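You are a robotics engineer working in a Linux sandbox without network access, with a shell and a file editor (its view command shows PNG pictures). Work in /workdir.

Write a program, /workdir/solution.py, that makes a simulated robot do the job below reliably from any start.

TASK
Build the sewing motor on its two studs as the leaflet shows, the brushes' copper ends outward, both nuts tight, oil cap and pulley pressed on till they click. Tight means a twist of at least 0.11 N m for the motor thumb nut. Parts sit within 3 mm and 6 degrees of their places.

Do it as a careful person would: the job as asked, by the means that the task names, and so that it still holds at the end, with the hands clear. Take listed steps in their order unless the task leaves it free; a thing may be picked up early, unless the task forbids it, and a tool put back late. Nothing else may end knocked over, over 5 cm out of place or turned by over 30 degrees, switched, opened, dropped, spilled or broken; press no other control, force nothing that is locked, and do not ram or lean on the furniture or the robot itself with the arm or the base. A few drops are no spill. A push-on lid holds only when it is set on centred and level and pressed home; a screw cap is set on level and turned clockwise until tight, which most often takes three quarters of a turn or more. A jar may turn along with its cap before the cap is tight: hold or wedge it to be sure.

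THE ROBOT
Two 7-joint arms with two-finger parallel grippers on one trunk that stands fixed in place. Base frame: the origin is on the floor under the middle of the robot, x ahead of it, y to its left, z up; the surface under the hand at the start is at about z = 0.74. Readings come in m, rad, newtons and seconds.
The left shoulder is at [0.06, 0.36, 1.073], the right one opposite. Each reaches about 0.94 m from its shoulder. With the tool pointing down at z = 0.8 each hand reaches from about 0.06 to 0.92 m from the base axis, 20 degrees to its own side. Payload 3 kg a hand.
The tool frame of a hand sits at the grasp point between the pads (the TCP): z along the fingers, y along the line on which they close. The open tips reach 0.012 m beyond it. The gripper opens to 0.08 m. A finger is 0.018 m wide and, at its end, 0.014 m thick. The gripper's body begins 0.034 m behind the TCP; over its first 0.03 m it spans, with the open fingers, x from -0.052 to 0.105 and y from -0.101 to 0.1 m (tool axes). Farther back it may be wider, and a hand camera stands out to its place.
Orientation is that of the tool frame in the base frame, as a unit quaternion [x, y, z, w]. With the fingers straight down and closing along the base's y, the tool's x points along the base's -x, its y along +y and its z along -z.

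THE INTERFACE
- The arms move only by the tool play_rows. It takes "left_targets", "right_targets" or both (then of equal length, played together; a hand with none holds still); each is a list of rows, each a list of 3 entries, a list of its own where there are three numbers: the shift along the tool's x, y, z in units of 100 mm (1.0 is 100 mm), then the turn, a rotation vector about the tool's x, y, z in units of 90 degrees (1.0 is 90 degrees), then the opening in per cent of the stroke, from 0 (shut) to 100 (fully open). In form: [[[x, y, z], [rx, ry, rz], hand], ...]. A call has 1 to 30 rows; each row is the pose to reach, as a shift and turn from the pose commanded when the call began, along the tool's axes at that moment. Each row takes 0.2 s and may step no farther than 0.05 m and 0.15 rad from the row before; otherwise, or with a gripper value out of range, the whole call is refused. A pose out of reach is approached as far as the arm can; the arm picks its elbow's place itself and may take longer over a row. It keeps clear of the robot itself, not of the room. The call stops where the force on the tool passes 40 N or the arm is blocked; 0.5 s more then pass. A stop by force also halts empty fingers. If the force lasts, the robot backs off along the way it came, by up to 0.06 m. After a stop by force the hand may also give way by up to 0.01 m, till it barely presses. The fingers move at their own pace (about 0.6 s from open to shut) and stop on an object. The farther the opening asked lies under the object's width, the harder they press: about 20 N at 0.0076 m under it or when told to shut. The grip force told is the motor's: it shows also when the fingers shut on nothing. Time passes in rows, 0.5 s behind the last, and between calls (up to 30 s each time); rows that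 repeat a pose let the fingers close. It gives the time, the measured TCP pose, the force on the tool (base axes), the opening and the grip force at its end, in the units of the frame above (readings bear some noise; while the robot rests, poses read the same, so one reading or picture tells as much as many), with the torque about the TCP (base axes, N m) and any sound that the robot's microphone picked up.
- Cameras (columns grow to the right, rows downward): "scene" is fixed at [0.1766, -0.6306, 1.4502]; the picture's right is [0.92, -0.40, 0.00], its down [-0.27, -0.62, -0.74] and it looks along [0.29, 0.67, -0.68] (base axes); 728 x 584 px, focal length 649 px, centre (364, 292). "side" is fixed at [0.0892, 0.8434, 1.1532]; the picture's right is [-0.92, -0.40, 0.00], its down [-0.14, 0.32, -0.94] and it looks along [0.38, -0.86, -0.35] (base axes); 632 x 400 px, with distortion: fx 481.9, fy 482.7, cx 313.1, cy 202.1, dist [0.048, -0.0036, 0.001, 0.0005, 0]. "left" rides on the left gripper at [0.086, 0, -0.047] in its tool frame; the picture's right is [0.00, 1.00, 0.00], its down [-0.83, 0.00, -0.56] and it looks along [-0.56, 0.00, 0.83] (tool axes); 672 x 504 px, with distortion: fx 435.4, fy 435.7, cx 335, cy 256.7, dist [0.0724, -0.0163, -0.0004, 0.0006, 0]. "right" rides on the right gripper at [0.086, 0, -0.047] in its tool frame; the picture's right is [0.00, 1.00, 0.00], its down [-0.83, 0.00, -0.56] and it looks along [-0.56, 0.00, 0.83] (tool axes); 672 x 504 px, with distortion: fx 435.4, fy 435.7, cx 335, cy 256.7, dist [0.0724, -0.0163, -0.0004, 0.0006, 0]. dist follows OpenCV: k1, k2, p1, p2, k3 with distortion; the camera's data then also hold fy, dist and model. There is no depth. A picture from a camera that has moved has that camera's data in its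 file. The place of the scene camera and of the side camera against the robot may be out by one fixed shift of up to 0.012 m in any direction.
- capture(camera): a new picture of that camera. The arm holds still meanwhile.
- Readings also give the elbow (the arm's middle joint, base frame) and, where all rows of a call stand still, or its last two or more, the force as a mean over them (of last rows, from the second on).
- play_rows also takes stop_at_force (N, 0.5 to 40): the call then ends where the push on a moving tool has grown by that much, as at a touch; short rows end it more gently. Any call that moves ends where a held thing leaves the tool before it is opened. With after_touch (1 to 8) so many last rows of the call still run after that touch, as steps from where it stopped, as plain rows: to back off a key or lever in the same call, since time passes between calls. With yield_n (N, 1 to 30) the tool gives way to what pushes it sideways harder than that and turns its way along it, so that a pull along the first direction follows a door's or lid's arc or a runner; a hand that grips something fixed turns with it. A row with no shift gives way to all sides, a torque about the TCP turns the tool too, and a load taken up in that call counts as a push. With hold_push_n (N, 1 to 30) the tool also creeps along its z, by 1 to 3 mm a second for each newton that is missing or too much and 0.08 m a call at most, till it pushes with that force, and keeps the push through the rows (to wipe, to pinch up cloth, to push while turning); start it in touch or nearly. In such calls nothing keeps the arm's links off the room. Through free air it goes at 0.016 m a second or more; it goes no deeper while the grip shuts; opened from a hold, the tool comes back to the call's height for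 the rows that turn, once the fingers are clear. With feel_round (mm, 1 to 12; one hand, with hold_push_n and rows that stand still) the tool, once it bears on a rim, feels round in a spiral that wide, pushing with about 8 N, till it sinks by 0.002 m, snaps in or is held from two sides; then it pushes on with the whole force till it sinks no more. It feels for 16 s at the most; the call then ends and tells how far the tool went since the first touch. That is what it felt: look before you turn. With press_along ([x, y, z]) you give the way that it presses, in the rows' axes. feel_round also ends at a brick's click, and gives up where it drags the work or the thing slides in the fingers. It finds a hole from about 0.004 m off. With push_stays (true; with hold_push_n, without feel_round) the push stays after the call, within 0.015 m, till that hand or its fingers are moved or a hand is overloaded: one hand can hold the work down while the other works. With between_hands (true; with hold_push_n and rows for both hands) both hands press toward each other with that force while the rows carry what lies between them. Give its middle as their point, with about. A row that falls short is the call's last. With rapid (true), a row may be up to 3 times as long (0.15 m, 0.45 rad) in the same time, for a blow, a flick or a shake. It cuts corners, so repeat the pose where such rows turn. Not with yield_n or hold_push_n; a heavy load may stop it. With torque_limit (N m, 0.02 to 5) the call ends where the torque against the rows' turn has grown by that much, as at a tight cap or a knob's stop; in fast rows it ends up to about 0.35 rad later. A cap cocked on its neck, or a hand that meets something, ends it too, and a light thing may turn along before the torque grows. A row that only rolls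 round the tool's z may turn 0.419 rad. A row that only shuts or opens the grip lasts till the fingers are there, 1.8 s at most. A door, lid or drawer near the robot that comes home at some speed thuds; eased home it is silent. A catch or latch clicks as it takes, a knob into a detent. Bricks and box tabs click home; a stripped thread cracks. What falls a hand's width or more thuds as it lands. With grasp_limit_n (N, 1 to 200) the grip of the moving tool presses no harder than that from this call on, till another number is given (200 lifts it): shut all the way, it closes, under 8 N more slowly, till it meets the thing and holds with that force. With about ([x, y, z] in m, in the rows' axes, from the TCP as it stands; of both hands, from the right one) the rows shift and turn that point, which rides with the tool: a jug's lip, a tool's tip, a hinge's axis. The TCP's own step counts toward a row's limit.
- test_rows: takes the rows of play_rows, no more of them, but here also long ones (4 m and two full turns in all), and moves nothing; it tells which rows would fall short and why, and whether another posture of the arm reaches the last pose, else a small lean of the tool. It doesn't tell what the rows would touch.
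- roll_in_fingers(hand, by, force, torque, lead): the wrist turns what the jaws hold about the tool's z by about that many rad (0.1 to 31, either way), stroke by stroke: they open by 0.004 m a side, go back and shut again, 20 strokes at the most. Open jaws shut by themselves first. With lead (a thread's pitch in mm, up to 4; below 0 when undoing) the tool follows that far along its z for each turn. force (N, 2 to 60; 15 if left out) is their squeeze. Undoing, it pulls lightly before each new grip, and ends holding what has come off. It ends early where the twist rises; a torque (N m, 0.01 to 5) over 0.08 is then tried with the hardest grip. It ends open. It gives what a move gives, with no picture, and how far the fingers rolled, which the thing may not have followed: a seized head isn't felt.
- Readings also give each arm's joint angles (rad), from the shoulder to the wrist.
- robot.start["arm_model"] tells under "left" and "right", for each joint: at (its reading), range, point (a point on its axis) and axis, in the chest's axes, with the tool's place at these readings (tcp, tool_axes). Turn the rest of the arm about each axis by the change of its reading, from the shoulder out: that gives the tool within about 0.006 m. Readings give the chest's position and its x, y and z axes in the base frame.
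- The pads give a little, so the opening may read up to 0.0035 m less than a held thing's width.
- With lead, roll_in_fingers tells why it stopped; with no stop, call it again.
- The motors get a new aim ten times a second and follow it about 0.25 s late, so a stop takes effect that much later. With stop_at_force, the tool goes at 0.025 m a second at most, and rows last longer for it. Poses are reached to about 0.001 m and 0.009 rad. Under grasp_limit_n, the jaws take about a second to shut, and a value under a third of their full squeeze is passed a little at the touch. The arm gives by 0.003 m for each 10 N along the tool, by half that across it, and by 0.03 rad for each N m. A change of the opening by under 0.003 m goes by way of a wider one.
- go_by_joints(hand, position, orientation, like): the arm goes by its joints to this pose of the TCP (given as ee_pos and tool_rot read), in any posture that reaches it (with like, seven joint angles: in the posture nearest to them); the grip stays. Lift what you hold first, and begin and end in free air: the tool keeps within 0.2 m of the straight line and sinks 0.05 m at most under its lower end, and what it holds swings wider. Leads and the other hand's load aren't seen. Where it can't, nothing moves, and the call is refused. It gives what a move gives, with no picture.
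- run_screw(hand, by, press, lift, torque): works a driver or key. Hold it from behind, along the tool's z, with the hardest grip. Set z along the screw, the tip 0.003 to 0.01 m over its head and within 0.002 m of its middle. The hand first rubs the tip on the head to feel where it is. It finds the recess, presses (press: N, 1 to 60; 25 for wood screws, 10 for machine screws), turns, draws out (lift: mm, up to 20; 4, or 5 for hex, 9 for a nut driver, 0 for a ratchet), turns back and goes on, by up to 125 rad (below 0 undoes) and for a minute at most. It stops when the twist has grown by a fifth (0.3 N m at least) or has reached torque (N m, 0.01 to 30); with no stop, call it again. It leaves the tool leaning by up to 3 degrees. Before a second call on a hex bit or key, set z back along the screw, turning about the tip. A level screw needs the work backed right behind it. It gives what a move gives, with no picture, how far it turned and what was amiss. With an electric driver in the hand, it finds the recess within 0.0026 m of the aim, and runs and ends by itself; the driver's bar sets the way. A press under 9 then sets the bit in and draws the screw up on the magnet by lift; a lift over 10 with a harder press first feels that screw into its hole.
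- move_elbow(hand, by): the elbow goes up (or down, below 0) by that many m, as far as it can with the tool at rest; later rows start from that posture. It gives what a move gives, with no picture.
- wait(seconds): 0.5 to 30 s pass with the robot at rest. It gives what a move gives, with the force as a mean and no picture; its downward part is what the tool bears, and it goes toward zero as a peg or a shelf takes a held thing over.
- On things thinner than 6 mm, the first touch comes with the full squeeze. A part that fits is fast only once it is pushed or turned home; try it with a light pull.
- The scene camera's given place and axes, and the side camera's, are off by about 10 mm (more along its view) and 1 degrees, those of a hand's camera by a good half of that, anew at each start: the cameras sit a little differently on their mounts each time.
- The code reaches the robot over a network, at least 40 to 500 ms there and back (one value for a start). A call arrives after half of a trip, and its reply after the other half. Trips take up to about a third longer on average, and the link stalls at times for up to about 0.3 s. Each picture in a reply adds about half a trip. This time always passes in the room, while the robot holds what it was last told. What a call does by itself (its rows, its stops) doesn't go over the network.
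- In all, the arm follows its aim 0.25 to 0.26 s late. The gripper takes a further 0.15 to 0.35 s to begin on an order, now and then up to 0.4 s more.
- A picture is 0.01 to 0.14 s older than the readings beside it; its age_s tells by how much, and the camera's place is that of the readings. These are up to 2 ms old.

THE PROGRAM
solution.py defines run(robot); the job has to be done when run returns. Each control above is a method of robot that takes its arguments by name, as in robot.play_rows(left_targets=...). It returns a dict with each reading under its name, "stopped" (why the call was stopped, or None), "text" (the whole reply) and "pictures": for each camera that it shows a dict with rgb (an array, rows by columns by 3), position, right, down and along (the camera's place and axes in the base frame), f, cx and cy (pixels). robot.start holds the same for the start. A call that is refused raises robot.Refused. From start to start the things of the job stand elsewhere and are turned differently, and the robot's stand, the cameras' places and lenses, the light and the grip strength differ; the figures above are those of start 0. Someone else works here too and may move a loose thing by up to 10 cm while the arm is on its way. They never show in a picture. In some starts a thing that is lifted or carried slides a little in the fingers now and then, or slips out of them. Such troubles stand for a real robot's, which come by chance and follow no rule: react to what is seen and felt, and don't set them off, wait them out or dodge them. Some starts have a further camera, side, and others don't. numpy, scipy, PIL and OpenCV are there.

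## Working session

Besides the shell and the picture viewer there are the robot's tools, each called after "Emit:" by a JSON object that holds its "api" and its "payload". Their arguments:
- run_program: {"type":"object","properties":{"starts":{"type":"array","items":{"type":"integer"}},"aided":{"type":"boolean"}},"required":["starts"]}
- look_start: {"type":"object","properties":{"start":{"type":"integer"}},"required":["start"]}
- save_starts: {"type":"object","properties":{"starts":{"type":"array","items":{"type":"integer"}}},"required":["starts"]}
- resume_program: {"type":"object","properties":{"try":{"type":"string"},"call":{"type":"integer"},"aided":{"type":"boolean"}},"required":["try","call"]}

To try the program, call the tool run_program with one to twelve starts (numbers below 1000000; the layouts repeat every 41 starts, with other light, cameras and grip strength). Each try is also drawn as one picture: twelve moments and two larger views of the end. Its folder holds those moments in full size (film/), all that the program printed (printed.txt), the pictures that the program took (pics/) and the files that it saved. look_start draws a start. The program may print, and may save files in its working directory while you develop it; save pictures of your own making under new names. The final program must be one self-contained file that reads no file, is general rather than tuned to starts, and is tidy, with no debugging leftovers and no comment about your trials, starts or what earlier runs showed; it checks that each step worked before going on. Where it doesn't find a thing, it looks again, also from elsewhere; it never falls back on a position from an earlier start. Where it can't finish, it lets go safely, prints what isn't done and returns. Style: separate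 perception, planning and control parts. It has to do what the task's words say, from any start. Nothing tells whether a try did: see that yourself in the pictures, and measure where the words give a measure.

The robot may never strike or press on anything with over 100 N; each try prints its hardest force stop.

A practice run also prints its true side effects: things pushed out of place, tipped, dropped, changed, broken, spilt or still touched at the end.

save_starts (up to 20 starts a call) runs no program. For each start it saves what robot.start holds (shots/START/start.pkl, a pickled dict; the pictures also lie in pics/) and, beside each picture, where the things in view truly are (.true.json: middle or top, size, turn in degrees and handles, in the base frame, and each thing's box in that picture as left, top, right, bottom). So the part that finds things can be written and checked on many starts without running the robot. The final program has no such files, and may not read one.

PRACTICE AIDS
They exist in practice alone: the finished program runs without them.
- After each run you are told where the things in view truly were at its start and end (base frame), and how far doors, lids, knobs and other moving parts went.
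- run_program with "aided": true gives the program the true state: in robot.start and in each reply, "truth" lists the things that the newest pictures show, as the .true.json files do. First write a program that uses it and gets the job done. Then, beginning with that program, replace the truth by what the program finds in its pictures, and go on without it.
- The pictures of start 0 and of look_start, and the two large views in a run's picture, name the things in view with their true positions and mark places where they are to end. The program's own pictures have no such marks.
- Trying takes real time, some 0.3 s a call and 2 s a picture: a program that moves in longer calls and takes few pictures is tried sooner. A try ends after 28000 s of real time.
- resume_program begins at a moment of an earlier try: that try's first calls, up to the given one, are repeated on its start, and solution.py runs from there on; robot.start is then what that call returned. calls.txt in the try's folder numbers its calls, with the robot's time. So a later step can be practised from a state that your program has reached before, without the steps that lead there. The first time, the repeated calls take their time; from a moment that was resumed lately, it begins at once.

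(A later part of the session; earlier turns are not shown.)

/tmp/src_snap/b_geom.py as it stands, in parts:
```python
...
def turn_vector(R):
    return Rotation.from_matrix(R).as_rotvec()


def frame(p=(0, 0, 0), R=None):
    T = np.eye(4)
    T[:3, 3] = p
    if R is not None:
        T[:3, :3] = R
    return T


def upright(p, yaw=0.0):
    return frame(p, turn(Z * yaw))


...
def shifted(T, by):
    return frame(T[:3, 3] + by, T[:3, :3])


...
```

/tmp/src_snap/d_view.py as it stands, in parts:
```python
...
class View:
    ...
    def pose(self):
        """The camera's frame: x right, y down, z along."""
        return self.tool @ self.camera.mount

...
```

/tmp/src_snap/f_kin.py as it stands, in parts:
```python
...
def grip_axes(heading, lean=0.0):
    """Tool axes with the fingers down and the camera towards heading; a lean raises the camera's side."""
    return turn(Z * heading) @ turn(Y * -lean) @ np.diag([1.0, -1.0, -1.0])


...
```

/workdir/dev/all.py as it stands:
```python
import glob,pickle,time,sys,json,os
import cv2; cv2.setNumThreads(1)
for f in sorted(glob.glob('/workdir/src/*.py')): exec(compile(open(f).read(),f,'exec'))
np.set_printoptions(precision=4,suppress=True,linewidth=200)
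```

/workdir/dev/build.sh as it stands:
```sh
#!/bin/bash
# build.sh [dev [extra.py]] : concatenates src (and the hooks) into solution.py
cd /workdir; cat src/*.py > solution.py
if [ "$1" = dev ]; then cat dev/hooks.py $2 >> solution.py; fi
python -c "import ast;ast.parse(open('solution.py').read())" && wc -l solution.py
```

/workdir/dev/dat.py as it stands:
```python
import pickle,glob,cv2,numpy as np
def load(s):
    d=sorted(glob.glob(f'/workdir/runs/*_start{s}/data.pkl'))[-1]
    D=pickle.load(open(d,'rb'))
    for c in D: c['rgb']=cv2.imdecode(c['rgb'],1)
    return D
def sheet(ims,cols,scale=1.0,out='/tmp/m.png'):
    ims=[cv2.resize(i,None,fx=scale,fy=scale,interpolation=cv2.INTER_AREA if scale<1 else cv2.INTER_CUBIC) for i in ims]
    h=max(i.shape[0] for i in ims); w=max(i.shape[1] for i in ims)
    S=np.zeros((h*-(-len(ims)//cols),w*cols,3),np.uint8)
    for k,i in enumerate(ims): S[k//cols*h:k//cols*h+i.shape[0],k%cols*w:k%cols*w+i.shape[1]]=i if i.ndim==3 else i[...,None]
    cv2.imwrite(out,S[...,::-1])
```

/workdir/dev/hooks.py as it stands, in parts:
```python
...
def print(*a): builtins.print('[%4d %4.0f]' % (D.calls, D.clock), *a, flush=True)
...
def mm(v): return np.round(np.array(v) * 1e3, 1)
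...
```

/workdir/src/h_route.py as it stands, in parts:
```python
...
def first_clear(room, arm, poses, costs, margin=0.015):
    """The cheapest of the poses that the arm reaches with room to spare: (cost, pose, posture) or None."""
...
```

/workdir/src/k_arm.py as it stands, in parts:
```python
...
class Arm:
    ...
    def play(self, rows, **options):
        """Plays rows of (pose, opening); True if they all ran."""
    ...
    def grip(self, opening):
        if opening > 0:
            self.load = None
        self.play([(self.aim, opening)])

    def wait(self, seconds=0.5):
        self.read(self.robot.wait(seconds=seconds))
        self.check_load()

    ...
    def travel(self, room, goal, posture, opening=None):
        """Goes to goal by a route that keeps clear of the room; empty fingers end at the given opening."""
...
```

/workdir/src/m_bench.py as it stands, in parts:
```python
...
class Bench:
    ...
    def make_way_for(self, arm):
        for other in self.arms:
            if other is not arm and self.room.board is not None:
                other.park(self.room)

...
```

```bash
cd /workdir; cat runs/022_start0/printed.txt | cut -c1-230; ls runs/022_start0 runs/022_start0/state; ls runs | tail -5
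```

```text
[  66  123]   found motor base at [433.9  62.8  73.1] tilt 0 yaw 60 m0.00 truth-[ 0.1  0.2 -0.1] tilt0
[  66  123]   found field stack at [340.3 341.1  23.8] tilt 0 yaw 169 m0.65 truth-[ 0.7 -0.1  0.2] tilt0
[  66  123]   found armature at [466.8 315.   16.9] tilt 90 yaw 91 m0.55 truth-[ 0.2 -0.   0.1] tilt90
[  66  123]   found upper shield at [ 308.6 -237.     8.5] tilt 20 yaw 90 m0.57 truth-[ 0.4 -0.   0.5] tilt20
[  66  123]   found brush plate at [413.6 422.7   8. ] tilt 0 yaw 2 m0.68 truth-[0.4 0.3 0. ] tilt0
[  66  123]   found bearing bush at [ 493.1 -333.3    7. ] tilt 0 yaw -0 m0.63 truth-[-0.1  0.3 -0. ] tilt0
[  66  123]   found oil cap at [ 322.9 -142.2    5. ] tilt 0 yaw 1 m0.63 truth-[ 0.1  0.2 -0. ] tilt0
[  66  123]   found bearing bush at [330.  175.7   7. ] tilt 0 yaw -1 m0.62 truth-[ 0.   0.3 -0. ] tilt0
[  66  123]   found thumb nut at [ 467.  -235.5    7. ] tilt 0 yaw 0 m0.61 
[  66  123]   found thumb nut at [ 418.9 -344.1    7. ] tilt 0 yaw 1 m0.60 
[  66  123]   found carbon brush at [586.1 288.6   5.9] tilt 0 yaw 24 m0.60 truth-[0.9 0.4 0.1] tilt0
[  66  123]   found carbon brush at [573.7  53.9   5.9] tilt 0 yaw -52 m0.54 truth-[0.3 0.1 0.1] tilt0
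[  66  123]   found pulley at [ 504.  -189.5    7.9] tilt 0 yaw -0 m0.48 
[  66  123] == lower bush
[  66  123]   plan right bearing bush lean 0 head -45 c0.2 open+14  
[  70  159]   resight bearing bush at [ 492.7 -333.2    7. ] tilt 0 yaw 0 m0.70 truth-[ 0.3  0.2 -0. ] tilt0 moved [-0.4  0.   0. ]
[  76  169]   gripped w14.4 in hand [ 0.   0.1 21.4] vs [ 0.7  0.3 21.4] m0.53
[  81  178]   load m0.61 w14.4 
[  81  178]   miss(tool) [ 0.1 -0.2] z194.5 pose-aim [0.1 0.3 0. ] base [434.   63.3] 60.36 m0.58 F [ 0.17 -0.11 -0.01]
[  85  188]   load m0.28 w14.4 
[  85  188]   miss(tool) [-0.3 -0.7] z58.7 pose-aim [ 0.5  0.8 -0.2] base [434.1  63.1] 60.53 m0.42 F [ 0.12 -0.17  0.01]
[  88  193]   load m0.30 w14.4 
[  88  193]   miss(tool) [-0.2  0.3] z58.7 pose-aim [ 0.9  0.4 -0.2] base [434.   62.9] 60.48 m0.44 F [ 0.08 -0.12 -0.3 ]
[  91  198]   load m0.26 w14.4 
[  91  198]   miss(tool) [0.8 0.3] z59.0 pose-aim [-0.2  0.2 -0.5] base [434.1  63.2] 60.68 m0.40 F [-0.11  0.05 -0.31]
[  94  201]   load m0.28 w14.4 
[  94  201]   miss(tool) [-0.3  0.3] z58.3 pose-aim [ 0.1 -0.1  0.2] base [434.1  63.2] 60.44 m0.43 F [ 0.11 -0.3   0.02]
[  97  205]   load m0.24 w14.4 
[  97  205]   miss(tool) [0.7 0.2] z58.5 pose-aim [-0.6 -0.1  0. ] base [433.9  63.3] 60.61 m0.43 F [-0.07  0.11  0.21]
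[ 102  213]   seated bearing bush at [434.5  62.5  33.8] tilt 1 yaw 60 m0.17 truth-[0.5 0.5 2.2] tilt43 off [ 0.3 -0.2  1.8]
[ 103  216] == lower wick
[ 103  216]   plan right oil wick lean -0 head -136 c0.8 open+14  
[ 108  223]   resight oil wick at [ 380.2 -146.     9.4] tilt 0 yaw 2 m0.64 truth-[-0.2 -0.  -0.4] tilt0 moved [ 0.3  0.3 -0. ]
[ 114  232]   gripped w26.6 in hand [-0.9  0.  14.2] vs [ 0.3  0.3 14.2] m0.55
[ 119  240]   load m0.47 w26.6 
[ 119  240]   miss(tool) [ 1.5 -0.5] z187.4 pose-aim [-0.1  0.4 -0.1] base [433.8  63.3] 60.16 m0.57 F [0.19 0.13 0.04]
[ 123  250]   load m0.34 w26.6 
[ 123  250]   miss(tool) [-0.1  1. ] z59.3 pose-aim [ 0.  -0.7 -0.8] base [433.9  63.2] 60.14 m0.45 F [ 0.32  0.24 -0.26]
[ 126  254]   load m0.38 w26.6 
[ 126  254]   miss(tool) [-0.1  0.1] z58.8 pose-aim [ 0.2 -0.8 -0.3] base [433.9  63. ] 60.22 m0.42 F [ 0.34  0.41 -0.28]
[ 130  260]   seated oil wick at [434.   62.4  41.2] tilt 4 yaw 60 m0.33 truth-[-0.  -1.4  1.8] tilt20 off [ 0.3 -0.5  6.2]
[ 131  263] == brush plate
[ 131  263]   plan left brush plate lean -0 head 2 c1.5 open+14  
[ 137  274]   resight brush plate at [414.  423.2   8. ] tilt 0 yaw 2 m0.65 truth-[ 0.  -0.2  0. ] tilt0 moved [0.3 0.5 0. ]
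[ 143  283]   gripped w53.6 in hand [ 0.1 -0.1 13.1] vs [ 0.3  0.3 13.1] m0.44
[ 148  293]   load m0.44 w53.6 
[ 148  293]   miss(tool) [ 0.1 -0. ] z186.5 pose-aim [ 0.3  0.2 -0.3] base [433.8  62.8] 60.37 m0.49 F [-0.03  0.05 -0.14]
[ 152  300]   load m0.41 w53.6 
[ 152  300]   miss(tool) [0.5 0.2] z161.8 pose-aim [0.2 0.2 0.3] base [434.1  63. ] 60.38 m0.46 F [-0.12 -0.2  -0.46]
[ 153  306]   pushed: short -1.5 F [-0.8 -0.8  0.5] 
[ 157  311]   seated brush plate at [434.1  63.   53.6] tilt 0 yaw 60 m0.55 truth-[-0.1  0.  -0.6] tilt0 off [-0.  -0.1  3.6]
[ 158  315] == first brush
[ 158  315]   plan left carbon brush lean -0 head 24 c0.3 open+14  
[ 163  322]   resight carbon brush at [586.5 288.6   5.9] tilt 0 yaw 25 m0.71 truth-[0.5 0.4 0.1] tilt0 moved [ 0.4 -0.   0. ]
[ 169  331]   gripped w14.9 in hand [ 0.1  0.2 18.1] vs [ 0.6  0.1 18.1] m0.45
[ 174  339]   load m0.68 w14.9 SLID [-0.5  0.1  0.4] 2.4 deg
[ 174  339]   miss(tool) [ 0.1 -0.1] z190.8 pose-aim [-0.3  0.  -0.3] base [433.7  62.1] 60.16 m0.44 F [ 0.39  0.09 -0.12]
[ 178  349]   load m0.56 w14.9 
[ 178  349] first brush: the motor isn't where it was
Traceback (most recent call last):
  File "solution.py", line 2442, in run
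    else: _run(spy)
          ~~~~^^^^^
  File "solution.py", line 2352, in run
    finish(bench)
    ~~~~~~^^^^^^^
  File "solution.py", line 2343, in finish
    if not builder.complete(step):
           ~~~~~~~~~~~~~~~~^^^^^^
  File "solution.py", line 2329, in complete
    self.recover(trouble)
    ~~~~~~~~~~~~^^^^^^^^^
  File "solution.py", line 2303, in recover
    self.set_down(arm)
    ~~~~~~~~~~~~~^^^^^
  File "solution.py", line 2176, in set_down
    put, down = plan_unloading(room, arm, self.motor, hold)
                ~~~~~~~~~~~~~~^^^^^^^^^^^^^^^^^^^^^^^^^^^^^
  File "solution.py", line 1776, in plan_unloading
    for down in [hold.down] * bool(hold) + [levelled(grip_axes(0, lean * DEG) @ load.in_hand[:3, :3]) for lean in (0, 30, -20)]:
                 ^^^^^^^^^
AttributeError: 'NoneType' object has no attribute 'down'

[ 182  357] END real 464 cpu 79
runs/022_start0:
calls.txt
film
film.png
looks
pics
printed.txt
solution.py
state

runs/022_start0/state:
103.pkl
131.pkl
158.pkl
66.pkl
021_start77
021_start78
021_start79
021_start80
022_start0
```

```bash
cd /workdir; cat > dev/x1.py <<'EOF'
def experiment(bench):
    arm = bench.arms[1]
    goal = frame([0.5, -0.15, 0.95], grip_axes(np.pi))
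    f = first_clear(bench.room, arm, [goal], 0)
    bench.make_way_for(arm)
    arm.travel(bench.room, *f[1:])
    def rep(tag):
        a = (arm.pose - goal)[:3, 3] * 1e3; r = turn_vector(arm.pose[:3, :3] @ goal[:3, :3].T) * 1e3
        arm.wait()
        print('%-14s aim' % tag, mm((arm.aim - goal)[:3, 3]), 'first', a, 'rest', (arm.pose - goal)[:3, 3] * 1e3, 'rot', turn_vector(arm.pose[:3, :3] @ goal[:3, :3].T) * 1e3, 'q', np.round(arm.joints, 4).tolist())
    rep('arrive')
    for k in range(2): rep('wait')
    for k in range(3): arm.play([(arm.aim, arm.opening)]); rep('still row')
    for k in range(3): arm.grip(0.03 + 0.02 * (k % 2)); rep('grip')
    for k in range(8): arm.play([(shifted(arm.aim, X * 0.0003), arm.opening)]); rep('0.3 step')
    for k in range(6): arm.play([(goal @ frame(Z * -0.003), arm.opening), (goal, arm.opening)]); rep('detour z')
    for k in range(4): arm.play([(shifted(goal, X * -0.003), arm.opening), (goal, arm.opening)]); rep('detour x')
    for k in range(4): arm.play([(goal @ frame(Z * -0.003), arm.opening)] + [(goal, arm.opening)] * 6); rep('detour rest')
    for k in range(4): arm.play([(goal @ frame(Z * -0.001 * j), arm.opening) for j in (4, 3, 2, 1.5, 1, 0.5, 0)]); rep('detour slow')
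    for k in range(4): arm.play([(goal @ frame(Z * -0.003), arm.opening), (goal, arm.opening)], stop_at_force=10); rep('detour force')
    for k in range(4): arm.play([(goal @ upright((0, 0, 0), 0.03), arm.opening), (goal, arm.opening)]); rep('detour rot')
    for k in range(4): arm.play([(goal, arm.opening)] * 2, yield_n=20); rep('yield')
    for k in range(4):
        arm.aim = arm.aim
        arm.play([(goal @ frame(Z * 0.0012 * (k % 2)), arm.opening)]); rep('1.2 z')
EOF
dev/build.sh dev dev/x1.py; echo "022_start0 66" > dev/resume.txt; grep -n "" runs/022_start0/calls.txt | sed -n 60,72p | cut -c1-200
```

```text
2469 solution.py
60:60 111.9 s capture
61:61 115.6 s go_by_joints
62:62 117.0 s wait
63:63 117.5 s capture
64:64 121.2 s go_by_joints
65:65 122.7 s wait
66:66 123.1 s capture
67:67 155.0 s play_rows
68:68 157.6 s go_by_joints
69:69 159.0 s wait
70:70 159.6 s capture
71:71 162.3 s play_rows
72:72 164.8 s play_rows
```

Emit:
{"api": "resume_program", "payload": {"try": "022_start0", "call": 66, "aided": true}}

```text
start 0: the program ran to its end; ended at 270 s after 100 calls; force stops 0; side effects: none; picture: runs/023_start0/film.png
truly, at the start (base frame, m): lower end shield middle [0.434, 0.063, 0.825], turned 60.0 degrees; bearing bush middle [0.33, 0.176, 0.759], turned 177.0 degrees; felt oil wick middle [0.38, 0.226, 0.761], turned -90.0 degrees; bearing bush middle [0.493, -0.333, 0.759], turned 28.0 degrees; felt oil wick middle [0.38, -0.146, 0.761], turned -90.0 degrees; brush plate middle [0.414, 0.423, 0.76], turned -178.0 degrees; carbon brush middle [0.574, 0.054, 0.758], turned -53.0 degrees; carbon brush middle [0.587, 0.289, 0.758], turned 24.0 degrees; field stack middle [0.341, 0.341, 0.776], turned 170.0 degrees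; armature middle [0.467, 0.315, 0.769], turned 1.0 degrees; cooling fan middle [0.46, -0.085, 0.762], turned -90.0 degrees; thrust washer middle [0.46, -0.155, 0.763], turned -90.0 degrees; upper end shield middle [0.309, -0.237, 0.761], turned 90.0 degrees; stud sleeve middle [0.38, -0.21, 0.761], turned -90.0 degrees; stud sleeve middle [0.38, -0.27, 0.761], turned -90.0 degrees; oil cap middle [0.323, -0.142, 0.757], turned -38.0 degrees
truly, at the end (base frame, m): lower end shield middle [0.434, 0.063, 0.825], turned 60.0 degrees; bearing bush middle [0.33, 0.176, 0.759], turned 177.0 degrees; felt oil wick middle [0.38, 0.226, 0.761], turned -90.0 degrees; bearing bush middle [0.493, -0.333, 0.759], turned 28.0 degrees; felt oil wick middle [0.38, -0.146, 0.761], turned -90.0 degrees; brush plate middle [0.414, 0.423, 0.76], turned -178.0 degrees; carbon brush middle [0.574, 0.054, 0.758], turned -53.0 degrees; carbon brush middle [0.587, 0.289, 0.758], turned 24.0 degrees; field stack middle [0.341, 0.341, 0.776], turned 170.0 degrees; armature middle [0.467, 0.315, 0.769], turned 1.0 degrees; cooling fan middle [0.46, -0.085, 0.762], turned -90.0 degrees; thrust washer middle [0.46, -0.155, 0.763], turned -90.0 degrees; upper end shield middle [0.309, -0.237, 0.761], turned 90.0 degrees; stud sleeve middle [0.38, -0.21, 0.761], turned -90.0 degrees; stud sleeve middle [0.38, -0.27, 0.761], turned -90.0 degrees; oil cap middle [0.323, -0.142, 0.757], turned -38.0 degrees
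.2] rest [ 0.1  0.8 -0.3] rot [-4.  4. -2.] q [0.586, 0.003, -0.14, 2.41, 0.0, 0.733, 0.45]
[ 138  232] detour force   aim [0. 0. 0.] first [ 0.   0.8 -0.1] rest [0.1 0.8 0. ] rot [-4.  4. -2.] q [0.585, 0.003, -0.138, 2.41, -0.002, 0.733, 0.45]
[ 140  234] detour force   aim [0. 0. 0.] first [-0.3 -0.3 -0.3] rest [-0.4 -0.3 -0.3] rot [-4.  4. -2.] q [0.585, 0.002, -0.14, 2.412, -0.002, 0.731, 0.449]
[ 142  237] detour force   aim [0. 0. 0.] first [-0.4 -0.4 -0.2] rest [-0.5 -0.4 -0.2] rot [-4.  4. -2.] q [0.583, 0.002, -0.138, 2.412, -0.002, 0.733, 0.449]
[ 144  240] detour rot     aim [0. 0. 0.] first [-0.5 -0.4 -0.2] rest [-0.5 -0.4 -0.2] rot [-4.  4. -2.] q [0.583, 0.002, -0.138, 2.412, -0.002, 0.733, 0.449]
[ 146  243] detour rot     aim [0. 0. 0.] first [-0.5 -0.4 -0.2] rest [-0.5 -0.4 -0.3] rot [-4.  4.  0.] q [0.583, 0.002, -0.136, 2.412, -0.002, 0.733, 0.447]
[ 148  245] detour rot     aim [0. 0. 0.] first [-0.5 -0.4 -0.3] rest [-0.5 -0.4 -0.3] rot [-4.  4. -4.] q [0.581, 0.002, -0.136, 2.412, -0.002, 0.733, 0.45]
[ 150  248] detour rot     aim [0. 0. 0.] first [-0.6 -0.4 -0.3] rest [-0.6 -0.4 -0.3] rot [-4.  4. -4.] q [0.581, 0.002, -0.136, 2.412, -0.002, 0.733, 0.45]
[ 152  251] yield          aim [0. 0. 0.] first [-0.6 -0.4 -0.3] rest [-0.6 -0.4 -0.3] rot [-4.  4. -4.] q [0.581, 0.002, -0.136, 2.412, -0.002, 0.733, 0.45]
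[ 154  254] yield          aim [0. 0. 0.] first [-0.6 -0.4 -0.3] rest [-0.6 -0.4 -0.3] rot [-4.  4. -4.] q [0.581, 0.002, -0.136, 2.412, -0.002, 0.733, 0.45]
[ 156  256] yield          aim [0. 0. 0.] first [-0.6 -0.4 -0.3] rest [-0.6 -0.4 -0.3] rot [-4.  4. -4.] q [0.581, 0.002, -0.136, 2.412, -0.002, 0.733, 0.45]
[ 158  259] yield          aim [0. 0. 0.] first [-0.6 -0.4 -0.3] rest [-0.6 -0.4 -0.3] rot [-4.  4. -4.] q [0.581, 0.002, -0.136, 2.412, -0.002, 0.733, 0.45]
[ 160  262] 1.2 z          aim [0. 0. 0.] first [-0.6 -0.4 -0.3] rest [-0.6 -0.4 -0.3] rot [-4.  4. -4.] q [0.581, 0.002, -0.136, 2.412, -0.002, 0.733, 0.45]
[ 162  264] 1.2 z          aim [ 0.   0.  -1.2] first [-0.1  0.5 -1.4] rest [ 0.   0.5 -1.4] rot [-4.  4. -4.] q [0.581, 0.005, -0.134, 2.41, -0.002, 0.73, 0.45]
[ 164  267] 1.2 z          aim [0. 0. 0.] first [-0.1  0.3 -0.2] rest [-0.1  0.3 -0.2] rot [-4.  4. -4.] q [0.581, 0.003, -0.134, 2.41, -0.002, 0.733, 0.452]
[ 166  270] 1.2 z          aim [ 0.   0.  -1.2] first [-0.2  0.7 -1.5] rest [-0.2  0.7 -1.4] rot [-4.  4. -4.] q [0.581, 0.005, -0.134, 2.41, -0.002, 0.73, 0.45]
[ 166  270] END real 134 cpu 2
```

```bash
cd /workdir; cut -c13-230 runs/023_start0/printed.txt
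```

```text
arrive         aim [0. 0. 0.] first [-0.3  0.1  0.2] rest [-0.3  0.3  0.2] rot [-4.  4. -2.] q [0.597, 0.002, -0.15, 2.41, -0.002, 0.733, 0.45]
wait           aim [0. 0. 0.] first [-0.3  0.3  0.2] rest [-0.3  0.3  0.2] rot [-4.  4. -2.] q [0.597, 0.002, -0.15, 2.41, -0.002, 0.733, 0.45]
wait           aim [0. 0. 0.] first [-0.3  0.3  0.2] rest [-0.3  0.3  0.2] rot [-4.  4. -2.] q [0.597, 0.002, -0.15, 2.41, -0.002, 0.733, 0.45]
still row      aim [0. 0. 0.] first [-0.3  0.3  0.2] rest [-0.3  0.3  0.2] rot [-4.  4. -2.] q [0.597, 0.002, -0.15, 2.41, -0.002, 0.733, 0.45]
still row      aim [0. 0. 0.] first [-0.3  0.3  0.2] rest [-0.3  0.3  0.2] rot [-4.  4. -2.] q [0.597, 0.002, -0.15, 2.41, -0.002, 0.733, 0.45]
still row      aim [0. 0. 0.] first [-0.3  0.3  0.2] rest [-0.3  0.3  0.2] rot [-4.  4. -2.] q [0.597, 0.002, -0.15, 2.41, -0.002, 0.733, 0.45]
grip           aim [0. 0. 0.] first [-0.3  0.3  0.2] rest [-0.3  0.3  0.2] rot [-4.  4. -2.] q [0.597, 0.002, -0.15, 2.41, -0.002, 0.733, 0.45]
grip           aim [0. 0. 0.] first [-0.3  0.3  0.2] rest [-0.3  0.3  0.2] rot [-4.  4. -2.] q [0.597, 0.002, -0.15, 2.41, -0.002, 0.733, 0.45]
grip           aim [0. 0. 0.] first [-0.3  0.3  0.2] rest [-0.3  0.3  0.2] rot [-4.  4. -2.] q [0.597, 0.002, -0.15, 2.41, -0.002, 0.733, 0.45]
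0.3 step       aim [0.3 0.  0. ] first [0.8 0.  0.2] rest [0.8 0.1 0.2] rot [-4.  4. -2.] q [0.595, 0.003, -0.15, 2.409, -0.002, 0.735, 0.447]
0.3 step       aim [0.6 0.  0. ] first [0.8 0.1 0.2] rest [0.8 0.1 0.2] rot [-4.  4. -2.] q [0.595, 0.003, -0.15, 2.409, -0.002, 0.735, 0.447]
0.3 step       aim [0.9 0.  0. ] first [0.8 0.1 0.2] rest [0.8 0.1 0.2] rot [-4.  4. -2.] q [0.595, 0.003, -0.15, 2.409, -0.002, 0.735, 0.447]
0.3 step       aim [1.2 0.  0. ] first [0.8 0.1 0.2] rest [0.8 0.1 0.2] rot [-4.  4. -2.] q [0.595, 0.003, -0.15, 2.409, -0.002, 0.735, 0.447]
0.3 step       aim [1.5 0.  0. ] first [ 1.7 -0.5  0.3] rest [ 1.6 -0.4  0.3] rot [-4.  4. -2.] q [0.595, 0.005, -0.152, 2.407, 0.0, 0.735, 0.445]
0.3 step       aim [1.8 0.  0. ] first [ 1.6 -0.4  0.3] rest [ 1.6 -0.4  0.3] rot [-4.  4. -2.] q [0.595, 0.005, -0.152, 2.407, 0.0, 0.735, 0.445]
0.3 step       aim [2.1 0.  0. ] first [ 1.6 -0.4  0.3] rest [ 1.6 -0.4  0.3] rot [-4.  4. -2.] q [0.595, 0.005, -0.152, 2.407, 0.0, 0.735, 0.445]
0.3 step       aim [2.4 0.  0. ] first [3.  0.  0.3] rest [2.9 0.  0.3] rot [-4.  4. -2.] q [0.593, 0.009, -0.15, 2.402, 0.0, 0.735, 0.445]
detour z       aim [0. 0. 0.] first [ 0.7 -0.1  0.3] rest [ 0.8 -0.1  0.3] rot [-4.  4. -2.] q [0.595, 0.002, -0.15, 2.409, -0.002, 0.735, 0.449]
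detour z       aim [0. 0. 0.] first [ 0.8 -0.1  0. ] rest [ 0.8 -0.1  0. ] rot [-4.  4. -2.] q [0.593, 0.003, -0.148, 2.409, -0.002, 0.733, 0.447]
detour z       aim [0. 0. 0.] first [ 0.8 -0.2  0.1] rest [ 0.7 -0.2  0.1] rot [-4.  4. -2.] q [0.593, 0.003, -0.148, 2.409, -0.002, 0.733, 0.447]
detour z       aim [0. 0. 0.] first [ 0.7 -0.2  0. ] rest [ 0.7 -0.2  0.1] rot [-4.  4. -2.] q [0.593, 0.003, -0.148, 2.41, -0.002, 0.733, 0.447]
detour z       aim [0. 0. 0.] first [ 0.7 -0.2  0.1] rest [ 0.7 -0.2  0.2] rot [-4.  4. -2.] q [0.592, 0.002, -0.147, 2.409, -0.002, 0.733, 0.449]
detour z       aim [0. 0. 0.] first [ 0.7 -0.2  0.3] rest [ 0.7 -0.2  0.3] rot [-4.  4. -2.] q [0.592, 0.002, -0.147, 2.409, -0.002, 0.735, 0.449]
detour x       aim [0. 0. 0.] first [ 0.  -0.1  0.3] rest [ 0.1 -0.2  0.3] rot [-4.  4. -2.] q [0.592, 0.002, -0.147, 2.41, -0.002, 0.733, 0.449]
detour x       aim [0. 0. 0.] first [-0.4  0.3  0.2] rest [-0.4  0.3  0.2] rot [-4.  4. -2.] q [0.592, 0.0, -0.145, 2.412, -0.002, 0.733, 0.45]
detour x       aim [0. 0. 0.] first [ 0.4 -0.6  0.5] rest [ 0.3 -0.5  0.5] rot [-4.  4. -2.] q [0.59, 0.002, -0.145, 2.41, -0.002, 0.735, 0.447]
detour x       aim [0. 0. 0.] first [ 0.  -0.5  0.5] rest [ 0.  -0.4  0.5] rot [-4.  4. -2.] q [0.59, 0.0, -0.145, 2.412, -0.002, 0.735, 0.449]
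detour rest    aim [0. 0. 0.] first [-0.1 -0.5  0.1] rest [-0.1 -0.5  0.1] rot [-4.  4. -2.] q [0.59, 0.0, -0.145, 2.412, -0.002, 0.733, 0.449]
detour rest    aim [0. 0. 0.] first [ 0.2 -0.1  0.1] rest [ 0.2 -0.1  0.1] rot [-4.  4. -2.] q [0.59, 0.002, -0.143, 2.41, -0.002, 0.733, 0.449]
detour rest    aim [0. 0. 0.] first [ 0.2 -0.2  0.7] rest [ 0.2 -0.2  0.7] rot [-4.  4. -2.] q [0.588, 0.0, -0.143, 2.41, -0.002, 0.735, 0.449]
detour rest    aim [0. 0. 0.] first [ 0.1 -0.2  0.3] rest [ 0.1 -0.2  0.3] rot [-4.  4. -2.] q [0.588, 0.002, -0.143, 2.41, -0.002, 0.733, 0.449]
detour slow    aim [0. 0. 0.] first [ 0.2 -0.2  0.2] rest [ 0.3 -0.2  0.3] rot [-4.  4. -2.] q [0.588, 0.002, -0.143, 2.41, -0.002, 0.733, 0.449]
detour slow    aim [0. 0. 0.] first [-0.8  0.   0.3] rest [-0.8 -0.1  0.3] rot [-4.  4. -2.] q [0.588, 0.0, -0.141, 2.412, -0.002, 0.733, 0.45]
detour slow    aim [0. 0. 0.] first [-0.4 -0.3  0. ] rest [-0.4 -0.3  0.1] rot [-4.  4. -2.] q [0.586, 0.002, -0.141, 2.412, -0.002, 0.733, 0.449]
detour slow    aim [0. 0. 0.] first [-0.4 -0.4  0.3] rest [-0.3 -0.3  0.4] rot [-4.  4. -2.] q [0.586, 0.0, -0.14, 2.412, -0.002, 0.733, 0.449]
detour force   aim [0. 0. 0.] first [ 0.1  0.9 -0.2] rest [ 0.1  0.8 -0.3] rot [-4.  4. -2.] q [0.586, 0.003, -0.14, 2.41, 0.0, 0.733, 0.45]
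detour force   aim [0. 0. 0.] first [ 0.   0.8 -0.1] rest [0.1 0.8 0. ] rot [-4.  4. -2.] q [0.585, 0.003, -0.138, 2.41, -0.002, 0.733, 0.45]
detour force   aim [0. 0. 0.] first [-0.3 -0.3 -0.3] rest [-0.4 -0.3 -0.3] rot [-4.  4. -2.] q [0.585, 0.002, -0.14, 2.412, -0.002, 0.731, 0.449]
detour force   aim [0. 0. 0.] first [-0.4 -0.4 -0.2] rest [-0.5 -0.4 -0.2] rot [-4.  4. -2.] q [0.583, 0.002, -0.138, 2.412, -0.002, 0.733, 0.449]
detour rot     aim [0. 0. 0.] first [-0.5 -0.4 -0.2] rest [-0.5 -0.4 -0.2] rot [-4.  4. -2.] q [0.583, 0.002, -0.138, 2.412, -0.002, 0.733, 0.449]
detour rot     aim [0. 0. 0.] first [-0.5 -0.4 -0.2] rest [-0.5 -0.4 -0.3] rot [-4.  4.  0.] q [0.583, 0.002, -0.136, 2.412, -0.002, 0.733, 0.447]
detour rot     aim [0. 0. 0.] first [-0.5 -0.4 -0.3] rest [-0.5 -0.4 -0.3] rot [-4.  4. -4.] q [0.581, 0.002, -0.136, 2.412, -0.002, 0.733, 0.45]
detour rot     aim [0. 0. 0.] first [-0.6 -0.4 -0.3] rest [-0.6 -0.4 -0.3] rot [-4.  4. -4.] q [0.581, 0.002, -0.136, 2.412, -0.002, 0.733, 0.45]
yield          aim [0. 0. 0.] first [-0.6 -0.4 -0.3] rest [-0.6 -0.4 -0.3] rot [-4.  4. -4.] q [0.581, 0.002, -0.136, 2.412, -0.002, 0.733, 0.45]
yield          aim [0. 0. 0.] first [-0.6 -0.4 -0.3] rest [-0.6 -0.4 -0.3] rot [-4.  4. -4.] q [0.581, 0.002, -0.136, 2.412, -0.002, 0.733, 0.45]
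yield          aim [0. 0. 0.] first [-0.6 -0.4 -0.3] rest [-0.6 -0.4 -0.3] rot [-4.  4. -4.] q [0.581, 0.002, -0.136, 2.412, -0.002, 0.733, 0.45]
yield          aim [0. 0. 0.] first [-0.6 -0.4 -0.3] rest [-0.6 -0.4 -0.3] rot [-4.  4. -4.] q [0.581, 0.002, -0.136, 2.412, -0.002, 0.733, 0.45]
1.2 z          aim [0. 0. 0.] first [-0.6 -0.4 -0.3] rest [-0.6 -0.4 -0.3] rot [-4.  4. -4.] q [0.581, 0.002, -0.136, 2.412, -0.002, 0.733, 0.45]
1.2 z          aim [ 0.   0.  -1.2] first [-0.1  0.5 -1.4] rest [ 0.   0.5 -1.4] rot [-4.  4. -4.] q [0.581, 0.005, -0.134, 2.41, -0.002, 0.73, 0.45]
1.2 z          aim [0. 0. 0.] first [-0.1  0.3 -0.2] rest [-0.1  0.3 -0.2] rot [-4.  4. -4.] q [0.581, 0.003, -0.134, 2.41, -0.002, 0.733, 0.452]
1.2 z          aim [ 0.   0.  -1.2] first [-0.2  0.7 -1.5] rest [-0.2  0.7 -1.4] rot [-4.  4. -4.] q [0.581, 0.005, -0.134, 2.41, -0.002, 0.73, 0.45]
END real 134 cpu 2
```

```bash
cd /workdir; export OMP_NUM_THREADS=1 OPENBLAS_NUM_THREADS=1; cat dev/p0.py | head -60; python dev/lk.py 022 169o 174o 178 178o
```

```text
exec(open('/workdir/dev/all.py').read()); sys.path.insert(0,'/workdir/dev')
from dat import *
TR=pickle.load(open('/workdir/dev/truth.pkl','rb'))
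def views_of(s,mounts=None):
    cams={h:Camera(h) for h in ('left','right')}; V=[]
    if mounts:
        for h in cams: cams[h].mount=mounts[h]
    for c in load(s):
        v=View(c,cams[c['hand']],c['tcp'][:3,3],c['width']); v.tag=c['tag']; v.of=c.get('of'); v.truth=c['truth']; V.append(v)
    return cams,V
def tget(s,n): return [t for t in TR[s] if n in t['name']]
def tboard(s): return frame(np.array(tget(s,'fan')[0]['centre'])*[1,1,0]+[0.015,0.125,BOARD_Z])
def tbase(s):
    b=tget(s,'lower')[0]; return upright([*b['centre'][:2],BOARD_Z],b['yaw']*DEG)
def draw(v,items,zoom=1,box=None,gamma=0.7,screens=()):
    im=(255*(v.rgb/255.)**gamma).astype(np.uint8)
    im[cv2.morphologyEx(v.usable,cv2.MORPH_GRADIENT,np.ones((2,2),np.uint8))>0]=(0,255,255)
    o=np.zeros(2)
    if box is not None:
        c,r=box; o=np.round(np.array(c)-r); im=cv2.warpAffine(im,np.array([[1,0,-o[0]],[0,1,-o[1]]],float),(2*r,2*r))
    im=cv2.resize(im,None,fx=zoom,fy=zoom,interpolation=cv2.INTER_CUBIC)
    for sh,T in items:
        O=Outline.of(v,sh,T,screens,most=3000)
        if len(O.points)<2: continue
        s=O.support(T)
        for p,w in zip(O.placed(T)[0],s): cv2.circle(im,tuple(np.round(((p-o+0.5)*zoom-0.5)*8).astype(int)),6,(0,255,0) if w>0.3 else (255,0,255),-1,cv2.LINE_AA,3)
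    return im
CAL=pickle.load(open('/workdir/dev/cal.pkl','rb')) if os.path.exists('/workdir/dev/cal.pkl') else {}
def calviews(s):
    cams,V=views_of(s,CAL[s]['mounts'])
    for v,T in zip(V,CAL[s]['tools']): v.tool=T
    return cams,V
def nearviews(name):
    C=pickle.load(open('/workdir/dev/near.pkl','rb')); out=[]
    for s,i,t,f,png,m,h in C[[k for k in C if name in k][0]]:
        v=View.__new__(View); v.__dict__.update(f); v.rgb=cv2.imdecode(png,1); v.camera=Camera(h); v.camera.mount=m; v.mask_fingers(); v.s=s; v.of=t; out.append(v)
    return out
```

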